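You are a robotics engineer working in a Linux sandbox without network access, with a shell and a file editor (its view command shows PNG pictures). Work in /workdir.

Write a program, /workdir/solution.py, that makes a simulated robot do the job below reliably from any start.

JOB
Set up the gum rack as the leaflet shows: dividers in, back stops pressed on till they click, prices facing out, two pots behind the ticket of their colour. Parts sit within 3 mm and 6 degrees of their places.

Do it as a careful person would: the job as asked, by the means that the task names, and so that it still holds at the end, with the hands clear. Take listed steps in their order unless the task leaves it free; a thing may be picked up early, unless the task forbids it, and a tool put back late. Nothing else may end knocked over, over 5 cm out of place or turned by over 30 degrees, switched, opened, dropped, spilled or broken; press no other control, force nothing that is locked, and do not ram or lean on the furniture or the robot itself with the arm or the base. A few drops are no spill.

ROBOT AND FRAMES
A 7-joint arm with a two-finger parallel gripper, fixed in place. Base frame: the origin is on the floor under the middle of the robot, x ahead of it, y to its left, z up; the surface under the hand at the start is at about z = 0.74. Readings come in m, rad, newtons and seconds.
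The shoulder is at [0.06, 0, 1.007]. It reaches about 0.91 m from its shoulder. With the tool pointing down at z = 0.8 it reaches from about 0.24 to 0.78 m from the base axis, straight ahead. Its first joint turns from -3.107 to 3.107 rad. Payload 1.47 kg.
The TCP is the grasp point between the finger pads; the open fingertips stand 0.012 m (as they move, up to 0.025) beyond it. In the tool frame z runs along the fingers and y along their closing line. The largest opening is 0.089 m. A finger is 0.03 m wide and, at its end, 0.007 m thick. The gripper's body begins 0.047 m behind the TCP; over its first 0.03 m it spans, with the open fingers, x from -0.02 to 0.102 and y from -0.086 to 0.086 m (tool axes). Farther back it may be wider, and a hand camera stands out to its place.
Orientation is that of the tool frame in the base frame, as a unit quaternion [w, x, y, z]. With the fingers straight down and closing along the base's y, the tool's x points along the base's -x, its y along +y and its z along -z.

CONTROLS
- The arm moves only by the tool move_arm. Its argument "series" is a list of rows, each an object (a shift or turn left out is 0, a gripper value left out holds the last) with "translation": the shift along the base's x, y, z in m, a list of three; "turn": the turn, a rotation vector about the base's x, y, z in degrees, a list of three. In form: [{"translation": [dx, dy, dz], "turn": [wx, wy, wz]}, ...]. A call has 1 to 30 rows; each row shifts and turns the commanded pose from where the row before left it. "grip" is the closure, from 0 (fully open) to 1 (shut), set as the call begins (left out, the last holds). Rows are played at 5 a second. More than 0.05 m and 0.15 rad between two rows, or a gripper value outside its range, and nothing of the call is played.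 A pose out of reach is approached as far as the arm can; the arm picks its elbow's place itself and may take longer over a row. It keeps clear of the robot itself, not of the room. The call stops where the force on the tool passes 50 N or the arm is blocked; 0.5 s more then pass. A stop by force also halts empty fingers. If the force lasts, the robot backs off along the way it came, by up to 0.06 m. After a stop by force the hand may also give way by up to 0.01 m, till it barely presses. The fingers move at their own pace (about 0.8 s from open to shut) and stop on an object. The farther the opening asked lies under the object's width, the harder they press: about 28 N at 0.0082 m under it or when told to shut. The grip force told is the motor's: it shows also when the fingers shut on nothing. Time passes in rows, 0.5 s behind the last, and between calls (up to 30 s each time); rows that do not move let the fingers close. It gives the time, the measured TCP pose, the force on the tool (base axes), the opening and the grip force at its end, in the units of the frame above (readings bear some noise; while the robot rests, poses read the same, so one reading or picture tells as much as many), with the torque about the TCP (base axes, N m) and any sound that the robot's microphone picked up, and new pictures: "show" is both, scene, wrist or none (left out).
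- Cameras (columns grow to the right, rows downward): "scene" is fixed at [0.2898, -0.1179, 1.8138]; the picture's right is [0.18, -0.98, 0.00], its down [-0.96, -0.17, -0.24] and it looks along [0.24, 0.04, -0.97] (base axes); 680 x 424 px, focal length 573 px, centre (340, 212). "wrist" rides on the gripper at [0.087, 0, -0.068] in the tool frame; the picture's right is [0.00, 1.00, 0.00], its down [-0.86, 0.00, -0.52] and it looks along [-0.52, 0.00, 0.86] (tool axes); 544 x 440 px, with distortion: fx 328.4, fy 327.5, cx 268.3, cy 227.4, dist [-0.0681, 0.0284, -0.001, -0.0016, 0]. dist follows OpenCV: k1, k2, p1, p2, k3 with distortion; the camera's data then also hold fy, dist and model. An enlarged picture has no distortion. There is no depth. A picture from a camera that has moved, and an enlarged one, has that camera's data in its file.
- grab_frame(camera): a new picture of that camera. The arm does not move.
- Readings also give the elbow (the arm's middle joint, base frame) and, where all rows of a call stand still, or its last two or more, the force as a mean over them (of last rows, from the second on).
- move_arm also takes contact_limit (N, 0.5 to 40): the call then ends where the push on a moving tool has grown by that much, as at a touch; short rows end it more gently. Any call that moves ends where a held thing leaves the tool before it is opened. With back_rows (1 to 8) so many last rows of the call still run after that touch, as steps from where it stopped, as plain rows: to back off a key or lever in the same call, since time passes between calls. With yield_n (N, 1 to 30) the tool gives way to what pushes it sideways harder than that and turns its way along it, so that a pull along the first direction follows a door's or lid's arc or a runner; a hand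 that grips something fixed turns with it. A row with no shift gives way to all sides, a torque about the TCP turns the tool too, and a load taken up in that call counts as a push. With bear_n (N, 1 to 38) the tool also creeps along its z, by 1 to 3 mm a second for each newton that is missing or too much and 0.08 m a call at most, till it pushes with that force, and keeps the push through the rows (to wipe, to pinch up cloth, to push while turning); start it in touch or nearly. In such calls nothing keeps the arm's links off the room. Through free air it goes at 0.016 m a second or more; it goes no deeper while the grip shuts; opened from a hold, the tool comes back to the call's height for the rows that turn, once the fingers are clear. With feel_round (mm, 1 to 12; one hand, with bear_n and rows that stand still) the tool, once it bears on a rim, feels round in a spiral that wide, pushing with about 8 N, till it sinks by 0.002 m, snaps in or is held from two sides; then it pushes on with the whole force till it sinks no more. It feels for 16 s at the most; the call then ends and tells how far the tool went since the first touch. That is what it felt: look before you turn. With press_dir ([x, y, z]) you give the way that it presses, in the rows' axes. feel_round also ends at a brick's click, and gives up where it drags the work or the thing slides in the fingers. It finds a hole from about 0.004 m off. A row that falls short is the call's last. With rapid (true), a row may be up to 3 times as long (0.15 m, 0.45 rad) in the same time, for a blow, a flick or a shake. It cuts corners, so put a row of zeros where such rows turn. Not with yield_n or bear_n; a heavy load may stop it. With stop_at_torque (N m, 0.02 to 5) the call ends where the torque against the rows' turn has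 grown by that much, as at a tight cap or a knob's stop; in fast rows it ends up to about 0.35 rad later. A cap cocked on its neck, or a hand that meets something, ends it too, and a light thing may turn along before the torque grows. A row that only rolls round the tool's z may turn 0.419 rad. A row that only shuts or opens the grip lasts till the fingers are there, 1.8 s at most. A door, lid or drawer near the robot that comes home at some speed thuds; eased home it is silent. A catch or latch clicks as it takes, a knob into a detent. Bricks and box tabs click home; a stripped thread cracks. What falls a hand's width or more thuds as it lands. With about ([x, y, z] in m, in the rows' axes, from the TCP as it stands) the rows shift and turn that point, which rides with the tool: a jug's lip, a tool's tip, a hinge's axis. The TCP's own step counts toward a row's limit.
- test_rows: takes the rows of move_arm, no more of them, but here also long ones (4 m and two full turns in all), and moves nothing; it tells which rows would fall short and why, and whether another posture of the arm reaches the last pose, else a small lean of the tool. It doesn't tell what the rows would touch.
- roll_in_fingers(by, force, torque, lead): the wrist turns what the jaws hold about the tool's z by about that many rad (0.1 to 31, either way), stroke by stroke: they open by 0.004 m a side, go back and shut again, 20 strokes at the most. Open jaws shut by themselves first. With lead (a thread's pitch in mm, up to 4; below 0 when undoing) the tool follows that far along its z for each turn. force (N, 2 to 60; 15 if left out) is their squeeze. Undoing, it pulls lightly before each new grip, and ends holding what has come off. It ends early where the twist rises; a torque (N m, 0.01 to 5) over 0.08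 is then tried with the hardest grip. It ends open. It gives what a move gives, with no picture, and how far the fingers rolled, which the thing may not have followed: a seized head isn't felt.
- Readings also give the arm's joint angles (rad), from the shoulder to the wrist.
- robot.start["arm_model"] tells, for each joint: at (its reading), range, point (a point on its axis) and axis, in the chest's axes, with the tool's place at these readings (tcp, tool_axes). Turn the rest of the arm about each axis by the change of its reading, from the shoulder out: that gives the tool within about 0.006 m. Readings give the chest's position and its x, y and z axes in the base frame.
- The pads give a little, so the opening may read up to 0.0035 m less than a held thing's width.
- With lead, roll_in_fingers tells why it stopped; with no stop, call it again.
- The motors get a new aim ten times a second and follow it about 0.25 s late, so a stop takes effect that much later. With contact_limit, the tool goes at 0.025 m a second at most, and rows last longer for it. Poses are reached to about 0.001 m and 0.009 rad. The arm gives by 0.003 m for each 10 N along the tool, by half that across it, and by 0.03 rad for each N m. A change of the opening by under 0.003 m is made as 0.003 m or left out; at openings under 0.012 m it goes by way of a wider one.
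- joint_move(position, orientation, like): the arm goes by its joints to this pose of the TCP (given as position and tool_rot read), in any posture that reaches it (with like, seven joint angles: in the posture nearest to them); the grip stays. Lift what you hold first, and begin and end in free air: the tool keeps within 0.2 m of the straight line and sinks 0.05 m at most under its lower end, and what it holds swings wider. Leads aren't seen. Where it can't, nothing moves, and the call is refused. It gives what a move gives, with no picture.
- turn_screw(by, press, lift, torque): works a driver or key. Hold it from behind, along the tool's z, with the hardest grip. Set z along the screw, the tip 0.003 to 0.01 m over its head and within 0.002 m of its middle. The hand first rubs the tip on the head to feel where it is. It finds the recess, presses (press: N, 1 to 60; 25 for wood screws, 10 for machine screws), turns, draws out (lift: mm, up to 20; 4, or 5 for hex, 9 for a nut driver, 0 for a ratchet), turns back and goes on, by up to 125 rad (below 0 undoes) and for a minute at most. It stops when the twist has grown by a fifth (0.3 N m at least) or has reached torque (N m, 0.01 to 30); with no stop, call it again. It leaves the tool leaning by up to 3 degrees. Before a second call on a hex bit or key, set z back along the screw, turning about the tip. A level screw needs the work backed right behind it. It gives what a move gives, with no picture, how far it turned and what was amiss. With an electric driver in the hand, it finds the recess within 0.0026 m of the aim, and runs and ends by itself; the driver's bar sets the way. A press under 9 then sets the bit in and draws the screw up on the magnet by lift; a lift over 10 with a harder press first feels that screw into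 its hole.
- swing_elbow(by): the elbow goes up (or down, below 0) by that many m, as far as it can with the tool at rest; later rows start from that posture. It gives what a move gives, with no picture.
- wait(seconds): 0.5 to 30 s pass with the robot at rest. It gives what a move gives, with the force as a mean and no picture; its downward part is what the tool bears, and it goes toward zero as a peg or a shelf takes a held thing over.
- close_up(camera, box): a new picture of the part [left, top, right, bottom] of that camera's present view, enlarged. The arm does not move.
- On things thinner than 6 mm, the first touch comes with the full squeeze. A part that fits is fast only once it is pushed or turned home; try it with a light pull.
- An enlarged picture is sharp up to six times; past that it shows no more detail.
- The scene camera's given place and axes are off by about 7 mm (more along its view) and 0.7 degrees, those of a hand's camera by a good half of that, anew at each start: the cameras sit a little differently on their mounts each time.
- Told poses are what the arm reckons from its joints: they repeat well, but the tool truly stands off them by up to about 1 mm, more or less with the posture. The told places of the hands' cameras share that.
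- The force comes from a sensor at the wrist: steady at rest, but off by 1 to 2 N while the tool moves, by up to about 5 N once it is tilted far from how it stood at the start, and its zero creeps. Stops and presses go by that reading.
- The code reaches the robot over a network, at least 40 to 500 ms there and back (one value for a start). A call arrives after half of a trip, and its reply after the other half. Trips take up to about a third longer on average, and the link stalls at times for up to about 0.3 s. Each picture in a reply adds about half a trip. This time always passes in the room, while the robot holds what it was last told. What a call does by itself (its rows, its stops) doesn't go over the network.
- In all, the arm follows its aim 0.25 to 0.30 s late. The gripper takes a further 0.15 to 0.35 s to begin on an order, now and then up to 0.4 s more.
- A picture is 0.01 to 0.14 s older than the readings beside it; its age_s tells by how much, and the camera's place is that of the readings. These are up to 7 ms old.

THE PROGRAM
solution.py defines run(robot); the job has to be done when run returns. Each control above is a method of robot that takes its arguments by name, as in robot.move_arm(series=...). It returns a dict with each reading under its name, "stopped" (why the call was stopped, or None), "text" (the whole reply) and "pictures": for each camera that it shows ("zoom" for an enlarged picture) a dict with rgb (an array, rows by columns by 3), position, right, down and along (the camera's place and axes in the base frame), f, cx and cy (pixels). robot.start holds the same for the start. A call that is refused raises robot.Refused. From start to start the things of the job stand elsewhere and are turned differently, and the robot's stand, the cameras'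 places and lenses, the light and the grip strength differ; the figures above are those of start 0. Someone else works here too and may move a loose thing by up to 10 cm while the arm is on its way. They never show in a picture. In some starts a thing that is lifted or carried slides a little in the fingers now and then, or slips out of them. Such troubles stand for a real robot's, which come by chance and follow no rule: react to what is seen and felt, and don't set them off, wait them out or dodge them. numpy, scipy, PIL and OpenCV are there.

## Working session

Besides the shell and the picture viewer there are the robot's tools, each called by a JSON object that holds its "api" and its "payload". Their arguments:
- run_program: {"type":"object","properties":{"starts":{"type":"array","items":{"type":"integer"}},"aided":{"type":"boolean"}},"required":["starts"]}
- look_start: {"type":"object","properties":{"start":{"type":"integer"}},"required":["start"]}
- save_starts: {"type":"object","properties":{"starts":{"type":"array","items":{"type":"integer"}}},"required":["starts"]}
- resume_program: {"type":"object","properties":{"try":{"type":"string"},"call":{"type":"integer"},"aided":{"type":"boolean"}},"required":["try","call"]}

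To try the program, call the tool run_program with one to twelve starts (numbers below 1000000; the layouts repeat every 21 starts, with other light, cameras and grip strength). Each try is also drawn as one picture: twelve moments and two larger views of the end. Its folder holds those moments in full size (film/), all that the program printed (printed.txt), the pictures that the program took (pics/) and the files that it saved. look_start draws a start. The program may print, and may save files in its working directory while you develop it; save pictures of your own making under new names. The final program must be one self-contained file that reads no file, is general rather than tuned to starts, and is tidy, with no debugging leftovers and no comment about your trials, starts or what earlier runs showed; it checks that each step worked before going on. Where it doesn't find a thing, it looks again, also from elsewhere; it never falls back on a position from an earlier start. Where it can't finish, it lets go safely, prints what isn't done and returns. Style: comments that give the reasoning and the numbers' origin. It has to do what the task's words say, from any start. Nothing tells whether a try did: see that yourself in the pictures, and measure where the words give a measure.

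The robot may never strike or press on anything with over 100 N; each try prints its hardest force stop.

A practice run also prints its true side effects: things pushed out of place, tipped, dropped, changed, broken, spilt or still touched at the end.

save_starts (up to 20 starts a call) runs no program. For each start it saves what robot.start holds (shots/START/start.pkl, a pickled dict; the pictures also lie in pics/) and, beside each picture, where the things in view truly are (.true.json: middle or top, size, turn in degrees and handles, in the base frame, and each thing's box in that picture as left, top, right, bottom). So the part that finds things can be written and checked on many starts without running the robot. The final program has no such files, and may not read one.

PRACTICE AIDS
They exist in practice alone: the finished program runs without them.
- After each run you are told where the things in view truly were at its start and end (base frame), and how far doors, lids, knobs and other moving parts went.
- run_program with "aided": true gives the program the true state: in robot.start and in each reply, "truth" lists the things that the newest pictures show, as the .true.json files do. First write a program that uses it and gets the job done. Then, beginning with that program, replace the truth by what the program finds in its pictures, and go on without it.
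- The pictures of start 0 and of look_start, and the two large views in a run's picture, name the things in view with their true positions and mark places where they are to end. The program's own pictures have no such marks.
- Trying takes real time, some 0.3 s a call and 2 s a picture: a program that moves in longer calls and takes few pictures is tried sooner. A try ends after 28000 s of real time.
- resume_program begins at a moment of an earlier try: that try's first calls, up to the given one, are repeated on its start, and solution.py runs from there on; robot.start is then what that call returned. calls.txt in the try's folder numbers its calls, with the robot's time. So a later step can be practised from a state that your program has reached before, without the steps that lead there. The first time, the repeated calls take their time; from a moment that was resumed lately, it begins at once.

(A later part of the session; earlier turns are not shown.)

```bash
cd /workdir && sed -n 1760,2290p solution.py
```

```text
                options.append((0.5 * apart(place, self.part) + 0.8 * (top @ unit(out) + norm(top)),
                                goal))

        def strain(goal):
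            onward = self.onward_strain(goal)
            return onward if onward == np.inf else onward + self.goal_strain(goal, grip)

        return easiest(options, strain)

    def onward_strain(self, goal):
        """The strain of getting hold of the part again there."""
        seat = self.scene.seat(goal)
        if not goal.is_wall():
            return min(2.0, max(self.arm.strain(seat @ hand((0, 0, 0.05), heading), [])
                                for heading in (0, np.pi)))
        if self.clutter.room(self.kind.shape, raised(seat @ goal.rest, 2 * MM)) < 1.5 * MM:
            return np.inf
        steep = flat(0, -7 * MM) @ tipped(x=STEEP - ASLANT) @ pose(axes=goal.rest[:3, :3])
        return self.straight_in(seat @ steep)[0]

    def by_way_of_rest(self, held=None):
        """(pick, goal) for setting the part down in a better way; `held` if it is in hand."""
        rests = self.rests()
        best_goal = functools.cache(lambda grip, rest: self.best_goal(grip, rests[rest][1]))
        options = [(pick.cost + cost + lean_cost(goals[0].rest @ pick.grip.tool), (pick, rest))
                   for pick in ([held] if held else self.picks(self.part, self.kind.grips))
                   for rest, (cost, goals) in enumerate(rests)
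                   if lean_of(goals[0].rest @ pick.grip.tool) < MOST_LEAN]

        def strain(option):
            pick, rest = option
            first = 0.0 if held else self.pick_strain(pick)
            return first if first == np.inf else first + best_goal(pick.grip, rest)[0]

        cost, option = easiest(options, strain)
        return (option[0], best_goal(option[0].grip, option[1])[1]) if option else (None, None)

    def touching(self, tool):
        """The pose, lowered until the shut fingers meet the part."""
        while (self.itself.room(hand_shape(0.0), inv(self.part) @ tool) > MM
               and tool[2, 3] > self.arm.level):
            tool = raised(tool, -MM)
        return tool

    def slides(self, angles):
        """(cost, shift) for each free way, in these directions, to more open ground."""
        shape, found = self.kind.shape, []
        for angle, length in itertools.product(angles, (0.02, 0.04, 0.08, 0.12)):
            shift = length * np.array([np.cos(angle), np.sin(angle), 0])
            rooms = [min(self.clutter.room(shape, place, 0.03),
                         self.arm.clearance(place, shape, hand=False))
                     for place in (pose(shift * t) @ self.part for t in np.linspace(0, 1, 13))]
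            if min(rooms) > min(rooms[0], 3 * MM) - MM:
                end = pose(apply(self.part, middle_of(shape)) + shift)
                onward = min((apart(end, spot) for spot in self.bare), default=1)
                tight = np.mean([shortfall(room, 0.01) for room in rooms])
                found.append((2 * shortfall(rooms[-1], 0.03) + 2 * tight + 6 * onward, shift))
        return found

    def way_out(self, earlier):
        """(tool, shift, grip) for shifting a part that is hemmed in or too far off, or None.
        One that lies on the table is best dragged. One that leans is wedged by that, and wood
        holds better than the fingertips. The grips used `earlier` give way to the other."""
        arm, shape, part = self.arm, self.kind.shape, self.part
        middle, (low, top) = apply(part, middle_of(shape)), heights(shape, part)
        sticks = is_flat(self.kind) and (abs(part[2, 1]) < 0.95 or low > arm.level + 0.018)
        lengthwise = self.slides([np.arctan2(y, x) + turn for x, y, z in part[:3, :3].T
                                  for turn in (0, np.pi) if abs(z) < 0.7])
        any_way, options = lengthwise + self.slides(ALL_ROUND), []
        for along, turn, lean in itertools.product((0, -50, 50) if self.kind is A_DIVIDER else [0],
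                                                   range(-90, 91, 15), range(0, 46, 15)):
            spot = middle + along * MM * part[:3, 0]
            tool = hand((*spot[:2], top), arm.azimuth(spot) + turn * DEG, lean * DEG)
            tool = self.touching(backed(tool, finger_reach(0) + 0.02))
            # Pressed high up, a part that leans would tip over its prop.
            high = apply(tool, (0, 0, finger_reach(0)))[2] - spot[2]
            cost = (lean + 0.1 * abs(turn)) * DEG + 5 * MM * abs(along) + 100 * high + 2 * sticks
            options += [(cost + more, (tool, shift, DRAGGING)) for more, shift in any_way]
        for (cost, shift), tips, turn in itertools.product(
                lengthwise, np.arange(low + MM, top - 2 * MM, 6 * MM), range(4)):
            # The fingers, up to 30 mm across, come down 7 mm or more behind the part.
            behind = ((middle - apply(part, corners_of(shape))) @ unit(shift)).max() + 22 * MM
            tool = hand((*(middle - behind * unit(shift))[:2], tips + finger_reach(0)),
                        np.arctan2(shift[1], shift[0]) + turn * np.pi / 2)
            options.append((cost + 30 * (tips - low) + 2 * (not sticks),
                            (tool, shift + 11 * MM * unit(shift), NUDGING)))

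        def strain(option):
            tool, shift, grip = option
            worst = 0.0
            for share in np.linspace(1, 0, int(norm(shift) / 0.015) + 2):
                if worst < np.inf:
                    worst = max(worst, self.strain(pose(shift * share) @ tool, grip, []))
            return worst + 2 * self.tried(tool)

        return easiest([(cost + 1.5 * earlier.count(option[2]), option)
                        for cost, option in options], strain)[1]


# ---------------------------------------------------------------- the job

class Job:
    """Takes the parts and puts them in, one by one."""

    def __init__(self, robot):
        self.arm = Arm(robot)
        self.scene = Scene(self.arm)
        self.kind = None            # of the part that is being worked on
        self.goal = None            # its place in the rack
        self.misses = []            # the tool's poses in attempts since it was last in hand
        self.shoves = []            # the grips with which it has been shifted
        self.traces = []            # goals at which it may be, the likeliest first
        self.last = None            # its last known pose, once it has been handled
        self.grip = None            # while it is held
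        self.held = None            # its pose in the tool frame, as last measured ...
        self.anchor = None          # ... and as the pads hold it, by all that is known

    def hold(self, held):
        self.held, self.arm.load = held, moved(self.kind.shape, held)

    # ---- taking a part

    def approach(self, tool):
        if not self.arm.creep(tool):
            self.arm.follow([backed(self.arm.tool, 0.02)])
            raise Trouble("the hand met something on its way down")

    def take(self, pick):
        arm, kind, grip = self.arm, self.kind, pick.grip
        arm.grip(grip.opening)
        hover = backed(gripping(pick.part, grip))
        arm.travel(hover)
        self.misses.append(gripping(pick.part, grip))
        self.approach(hover)
        foot = (*apply(pick.part, grip.pinch)[:2], heights(kind.shape, pick.part)[0])
        rocks = is_flat(kind) and abs(pick.part[2, 1]) < 0.2
        spread = (2 * MM, 2 * MM, 0.4 * MM, 0.03 if rocks else 0.002, 0.002, 0.05)
        part, agreement = measure([arm.look()], kind.shape, pick.part, spread, 4 * MM,
                                  self.scene.pieces(), hand(foot, heading_of(hover)),
                                  printed=is_ticket(kind) and grip.by_tips)
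        if agreement < 0.55:
            raise Trouble(f"the {kind.name} is not where it was")
        goal = gripping(part, grip)
        arm.follow([backed(goal)])
        if not grip.by_tips:
            self.approach(goal)
        elif not arm.creep(goal, 3 * MM):       # the ground may be felt a little early
            goal = raised(goal, np.clip(arm.tool[2, 3] + MM - goal[2, 3], 0, 3 * MM))
        if arm.off(goal) > 0.7:
            arm.creep(goal)
        if arm.off(goal) > 3:
            raise Trouble(f"the hand does not get to the {kind.name}")
        self.traces, self.last = [Goal(None, flat(*foot), pose(-np.array(foot)) @ part)], part
        # The tips move outwards as they close, so near the ground they close no more than needed.
        arm.grip(grip.width - 10 * MM if grip.by_tips else 0)
        if not -4 * MM < arm.opening - grip.width < 2.5 * MM or arm.opening < 2 * MM:
            self.let_go(grip.opening)
            raise Trouble(f"the fingers did not close on the {kind.name}")
        # The pads centre the part and turn it flat; along them it stays as it stood.
        pads = pose(apply(inv(grip.tool), grip.pinch))
        off = untwist(inv(pads) @ inv(arm.tool) @ part @ grip.tool @ pads)
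        self.grip, arm.load_width = grip, grip.width
        self.anchor = pads @ twist(off * (1, 0, 1, 0, 1, 0)) @ inv(pads) @ inv(grip.tool)
        self.hold(self.anchor)
        self.lift()
        arm.headroom, self.misses = HEADROOM, []

    def lift(self):
        """Draws the part out gently, lest the deck or a stand come up with it. A touch is
        also reported where a push ends, so only a pull counts."""
        arm = self.arm
        goal = arm.within_reach(raised(arm.tool, 0.02), 2 * MM)
        for _ in range(4):
            free = arm.creep(goal)
            if free:
                return
            if arm.force[2] < -TOUCH:
                break
        self.let_go()
        raise Trouble(f"the {self.kind.name} is stuck")

    def let_go(self, opening=None):
        arm = self.arm
        self.grip, arm.load = None, []
        arm.grip(arm.opening + WIDER * MM if opening is None else opening)
        arm.follow([backed(arm.tool)], 0.012)
        arm.follow([arm.aloft(arm.tool)])
        arm.grip(FULL_OPENING)

    # ---- putting it in

    def foot(self, goal):
        """The frame at the held part's foot, which is to meet the goal's seat."""
        return self.arm.tool @ self.held @ inv(goal.rest)

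    def height(self, goal):
        return self.foot(goal)[2, 3] - self.scene.seat(goal)[2, 3]

    def over(self, goal, height):
        """The tool's pose with the part this high over its goal."""
        return raised(self.scene.pose_of(goal), height) @ inv(self.held)

    def held_pose(self, views):
        """(pose, agreement) of the part in the fingers. The pads hold it centred and flat, but
        it can slide and tip between them. One camera hardly tells depth, so the depth that
        is known is kept until the picture speaks against it."""
        kind, tool = self.kind, self.arm.tool
        shape, loose = kind.shape, (MM, FIXED, 5 * MM, FIXED, 0.04, FIXED)
        if is_ticket(kind):
            # Seen edge on, only its short end tells anything, and cannot tell a slide from a tilt.
            shape = [solid(shape[0].corners / MM, kind.colour, shape[0].radius / MM, fewest=12)]
            loose = (0.2 * MM, FIXED, 5 * MM, FIXED, 0.004, FIXED)
        start = tool @ self.anchor
        # A guess must not gain by sinking out of sight into what lies below.
        covers = higher_than(self.scene.pieces(), heights(kind.shape, start)[0])
        about = pose(apply(start, self.grip.pinch), hand((0, 0, 0), heading_of(tool))[:3, :3])

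        def fitted(guess, spread=(MM, 0.3 * MM, 0.4 * MM, 0.002, 0.006, 0.005), slack=2 * MM):
            return measure(views, shape, guess, spread, slack, covers, about,
                           swell=0.15 * MM * is_flat(kind))

        part, agreement = fitted(start)
        shift = untwist(inv(about) @ part @ inv(start) @ about)
        in_place = (np.abs(shift[::2]) < (1.5 * MM, 1.5 * MM, 0.025)).all()
        if in_place and agreement > 0.85:
            return part, agreement
        # Things slide down rather than sideways, and slide or tip a little rather than far.
        # A ticket is too light to tip far, and seen edge on it would suit any such guess.
        best = agreement + 0.06 if in_place else 0.0
        changes = [(slide, 0) for slide in (0, 4, 8, 12, 16)]
        if not is_ticket(kind):
            changes += [(4, side * tip) for tip in range(6, 91, 6) for side in (-1, 1)]
        for slide, tip in changes:
            if tip and best > 0.75:
                break
            guess = about @ flat(0, 0, slide * MM) @ tipped(y=tip) @ inv(about) @ start
            slid, _ = fitted(guess, loose, (4 if tip else 3) * MM)
            other, its_agreement = fitted(slid)
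            if its_agreement > max(best, 0.7 if tip else 0.55):
                best, self.anchor = its_agreement + 0.02, inv(tool) @ slid
                part, agreement = other, its_agreement
        return part, agreement

    def see_held(self, goal):
        """Measures the part in the fingers. Returns the views, or None if it is not made out."""
        arm = self.arm
        if self.grip.by_tips:       # held like that, it cannot slide without falling
            return None
        aim = apply(self.foot(goal), (0, 0, 0.02)) + 0.025 * arm.tool[:3, 0]
        views = [arm.look(), arm.look(3, aim)]
        for view in views:
            view.in_hand = finger_shape(arm.opening)
        part, agreement = self.held_pose(views)
        if agreement < 0.55:
            arm.play([STILL])       # the opening tells whether it is still there
            return None
        self.hold(inv(arm.tool) @ part)
        for view in views:
            view.in_hand += arm.load
        return views

    def carry(self, goal):
        """Carries the part high over its goal, following the holder if that has been moved."""
        for _ in range(4):
            planned = self.over(goal, 0)
            self.arm.travel(planned)
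            views = self.see_held(goal)
            if norm(step_between(planned, self.over(goal, 0))[3:]) > 12 * DEG:
                raise Trouble(f"the {self.kind.name} has tipped in the fingers")
            if goal.fit is None:
                return
            if views is None:
                raise Trouble(f"the {self.kind.name} cannot be made out in the fingers")
            if not self.scene.see(goal.holder, views[:1]):
                self.scene.visit(goal.holder)
            elif apart(planned, self.over(goal, 0)) < 8 * MM:
                return
        raise Trouble(f"the {goal.holder.name} cannot be made out under the hand")

    def line_up(self, goal, seat):
        """Steps the arm on its grid until the part's marks are over their places. Tilting
        by one step moves the part's foot by about half a millimetre, which fills the gaps.
        False if they stay far off."""
        arm, play = self.arm, np.array(goal.fit.play) * MM
        marks = np.array(goal.fit.marks) * MM
        marks = np.vstack([marks, marks + (0, 0, 12 * MM)])
        near = np.insert(list(itertools.product((-1, 0, 1), repeat=5)), 2, 0, axis=1)
        for _ in range(8):
            exact = step_between(arm.tool, seat @ goal.rest @ inv(self.held)) * (1, 1, 0, 1, 1, 1)
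            steps = np.vstack([STILL, (np.round(exact / GRID) + near) * GRID])
            points = apply(self.foot(goal), marks)
            levers = points - arm.tool[:3, 3]
            after = points + steps[:, None, :3] + np.cross(steps[:, None, 3:], levers)
            miss = np.abs(apply(inv(seat), after) - marks)[..., :2] / play
            costs = miss.max(axis=(1, 2)) + 5 * norm(steps[:, 3:] - exact[3:], axis=1)
            if costs[0] < max(0.45, costs.min() + 0.1):
                break
            arm.follow([stepped(arm.tool, steps[costs.argmin()])])
        return costs[0] < costs.min() + 3

    def lower(self, goal, depth):
        """Lowers the part until it touches, slowly where a touch is to be expected."""
        for height, pace in ((depth - 3 * MM, 1.5 * MM), (4 * MM, 4 * MM), (-8 * MM, 1.5 * MM)):
            if not self.arm.creep(raised(self.arm.tool, height - self.height(goal)), pace):
                break

    def press(self):
        """Presses a back stop on, no harder than it takes to make it click. The arm gives
        outwards by a third of what it gives upwards, so for a straight push it aims inwards."""
        arm = self.arm
        way = unit(arm.drawn_in(pose((*arm.tool[:2, 3], -1)), 0.3)[:3, 3] - (*arm.tool[:2, 3], 0))
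        for force in (12, 20, 28, 34, 38, 38):
            arm.play([STILL] * 5, bear_n=force, press_dir=way.tolist())
            if self.clicked():
                return

    def clicked(self):
        return self.kind is A_STOP and "snap" in self.arm.sounds

    def insert(self, goal):
        """Puts the part into the deck. Where it catches it is measured afresh, and then felt in."""
        arm, depth = self.arm, goal.fit.depth * MM
        for attempt, aside in enumerate(np.array([0, 0, 0.9, -0.9, 0]) * MM):
            self.carry(goal)
            free = arm.creep(self.over(goal, depth + 4 * MM))
            views = self.see_held(goal)
            if (free and views and self.scene.see(goal.holder, views, 0.4)
                    and self.height(goal) > depth + 2 * MM
                    and self.line_up(goal, self.scene.seat(goal) @ flat(0, aside))):
                self.lower(goal, depth)
                caught = self.height(goal) - depth
                if caught > -4 * MM and not is_pot(self.kind):
                    if caught < 6 * MM:     # it stands on the rim, which tells how deep it is held
                        self.anchor = inv(arm.tool) @ raised(arm.tool @ self.held, -caught)
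                        self.hold(self.anchor)
                    if attempt:
                        arm.play([STILL] * 5, bear_n=8, feel_round=3, press_dir=[0, 0, -1])
                if self.kind is A_STOP:
                    if self.height(goal) < depth - 2 * MM:
                        self.press()
                elif self.height(goal) < 8 * MM:
                    return
            if self.clicked():
                return
            self.lift()
        raise Trouble(f"the {self.kind.name} does not go in")

    def put(self, goal):
        arm = self.arm
        self.traces = [goal] + self.traces[-1:]
        if goal.fit is None:
            self.carry(goal)
            if arm.creep(self.over(goal, 0.02)):
                self.see_held(goal)
                self.lower(goal, 0.012)
        else:
            self.insert(goal)
        self.traces, self.last = [goal], arm.tool @ self.held
        arm.headroom = max(HEADROOM, heights(self.kind.shape, self.last)[1] - arm.level + 0.012)
        if goal.is_wall():
            self.stand_up(goal)
        else:
            self.let_go()

    def stand_up(self, goal):
        """Drops the flat part against its wall, and pushes its foot in with the lower finger."""
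        arm, inwards = self.arm, self.scene.seat(goal)[:3, 1]
        end = pose(PUSH_IN * inwards) @ self.over(goal, 0)
        self.grip, arm.load = None, []
        arm.grip(arm.opening + 10 * MM)
        arm.rub(step_between(arm.tool, end), 3)     # off the table it would ride over the foot
        self.let_go(arm.opening)

    def shove(self, part, tool, shift, grip):
        """Moves a part without gripping it: pushes it along the ground, or drags it with the
        shut fingertips pressed lightly on it."""
        arm = self.arm
        arm.grip(grip.opening)
        arm.travel(tool)
        self.misses.append(tool)
        self.shoves.append(grip)
        self.approach(raised(tool, 0.012))
        self.traces, self.last = [], pose(shift) @ part
        touched = not arm.creep(raised(tool, -(15 if grip is DRAGGING else 2) * MM), 1.5 * MM)
        if grip is not DRAGGING:
            arm.follow([raised(arm.tool, 2 * MM * touched)])
            arm.creep(pose(shift) @ raised(tool, arm.tool[2, 3] - tool[2, 3]), 2 * MM)
            arm.follow([pose(-5 * MM * unit(shift)) @ arm.tool], 2 * MM)
        elif touched:
            # A part that leans sinks as it slides off its prop, so the start is slow.
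            first = unit(shift) * 20 * MM
            arm.rub(first, 5, 0.7 * MM)
            arm.rub(shift - first, 4)
        arm.follow([raised(arm.tool, 0.01)], 3 * MM)
        arm.follow([arm.aloft(arm.tool)])
        arm.grip(FULL_OPENING)

    def set_aside(self):
        """Frees the hand by setting the held part down at a safe place."""
        part, grip = self.arm.tool @ self.held, replace(self.grip, tool=inv(self.held))
        _, goal = Planner(self.scene, self.kind, part, self.goal).by_way_of_rest(Pick(part, grip))
        if goal is None:
            raise Trouble(f"there is no place to set the {self.kind.name} down")
        self.put(goal)

    def note_slip(self):
        """A part that falls at a place where it was meant to be may well have landed there.
        It may also stand higher than anything else, up to a divider's length."""
        self.last = self.arm.tool @ self.held
        self.traces = [goal for goal in self.traces
                       if apart(self.scene.pose_of(goal), self.last) < 0.03]
        self.arm.headroom = 0.18
        self.let_go()

    # ---- a step

    def find(self):
        """The pose of the part that is being worked on, or else of a fresh one."""
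        scene, kind, part = self.scene, self.kind, None
        if self.last is None:
            with contextlib.suppress(Trouble):
                goal = scene.locate(kind)
                part = scene.pose_of(goal)
                scene.forget(kind, part)
                part = scene.confirm(kind, goal) if is_ticket(kind) else part
        for goal in self.traces:
            if part is None and tilt_of(scene.pose_of(goal)) < SLIGHT:
                part = scene.confirm(kind, goal)
        if part is None:
            part = scene.hunt(kind, None if self.last is None else self.last[:3, 3])
            self.traces, self.last = [], part
        scene.forget(kind, part)
        self.arm.headroom = max(HEADROOM, heights(kind.shape, part)[1] - self.arm.level + 0.012)
        return part

    def is_seated(self, part, goal):
        """The job allows 3 mm, of which 0.6 are left for the error of measuring, and 6 degrees,
        which a part with its marks in place cannot exceed: the slots let it lean by 5."""
        marks = np.array(goal.fit.marks) * MM
        places = apply(self.scene.seat(goal), marks)
        miss = min(norm(apply(part @ twin, marks) - places, axis=1).max()
                   for twin in self.kind.twins)
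        return miss < 2.4 * MM and tilt_of(part) < SLIGHT

    def advance(self, part):
        """Puts the part in, or else does what brings that nearer."""
        planner = Planner(self.scene, self.kind, part, self.goal, self.misses)
        pick, target = planner.straight_in(part)[1], self.goal
        if pick is None:
            if push := planner.way_up(part):
                return self.shove(part, *push)
            pick, target = planner.by_way_of_rest()
        # After three attempts in vain, a fallen part is shifted for a fresh start. One that
        # stands about in its place is not, since it would take the deck along.
        middle = middle_of(self.kind.shape)
        astray = norm(apply(part, middle) - apply(self.scene.pose_of(self.goal), middle)) > 6 * MM
        if astray and (pick is None or self.last is not None and len(self.misses) % 4 == 3):
            if push := planner.way_out(self.shoves):
                return self.shove(part, *push)
        if pick is None:
            raise Trouble(f"there is no way to move the {self.kind.name}")
        if target.is_wall():
            self.scene.visit(target.holder)
        self.take(pick)
        self.put(target)

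    def fit_part(self, kind, goal, check=False):
        """Works on one part until it is seen in its place. With `check` it should be there."""
        arm, scene, reason = self.arm, self.scene, "it does not stay in its place"
        self.kind, self.goal, self.traces, self.last = kind, goal, [], None
        self.misses, self.shoves, arm.sounds = [], [], ""
        if check:
            self.traces, self.last = [goal], scene.pose_of(goal)
            scene.forget(kind, self.last)
        for _ in range(20):
            try:
                if self.grip and self.clicked():
                    self.let_go()
                if self.grip:
                    self.set_aside()
                part = scene.pose_of(goal) if self.clicked() else self.find()
                if self.clicked() if kind is A_STOP else self.is_seated(part, goal):
                    scene.inside[THE_DECK].append((kind.shape, inv(scene.frame(THE_DECK)) @ part))
                    return
                self.advance(part)
            except Slipped:
                self.note_slip()
            except (Trouble, arm.robot.Refused) as trouble:
                reason = trouble
        raise Trouble(reason)

    def get_ready(self):
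        """Calibrates the camera, finds everything, and returns the leaflet's steps."""
        arm, scene = self.arm, self.scene
        arm.by_joints(arm.outlook(arm.azimuth(arm.tool[:3, 3])))
        fingers = scene.see_fingers()
        lanes = scene.read_leaflet(scene.survey())
        if not any(scene.calibrate(fingers) for _ in range(3)):
            raise Trouble("the camera cannot be calibrated on the deck")
        return steps_for(lanes)

    def give_up(self):
        """Leaves the hand empty and clear of everything."""
        arm = self.arm
        for _ in range(2):
            with contextlib.suppress(Trouble, arm.robot.Refused):
                if self.grip:
                    self.set_aside()
        if self.grip:       # then it is lowered where it is, until it touches
            lowest = heights(self.kind.shape, arm.tool @ self.held)[0]
            with contextlib.suppress(Slipped):
                arm.creep(raised(arm.tool, arm.level - lowest))
            self.let_go()
        arm.follow([arm.aloft(arm.tool)])


def run(robot):
    job, to_do = Job(robot), None
    try:
        steps = job.get_ready()
        # What merely stands in the deck can be nudged by later parts, so it is checked again.
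        to_do = [(kind, goal, False) for kind, goal in steps]
        to_do += [(kind, goal, True) for kind, goal in steps if is_ticket(kind) or is_pot(kind)]
        while to_do:
            job.fit_part(*to_do[0])
            del to_do[0]
        print("The rack is set up.")
    except (Trouble, robot.Refused) as trouble:
        job.give_up()
        names = [kind.name for kind, _, check in to_do or () if check == to_do[0][2]]
        print(f"Not done: {', '.join(names) or 'the whole rack'} ({trouble}).")
```

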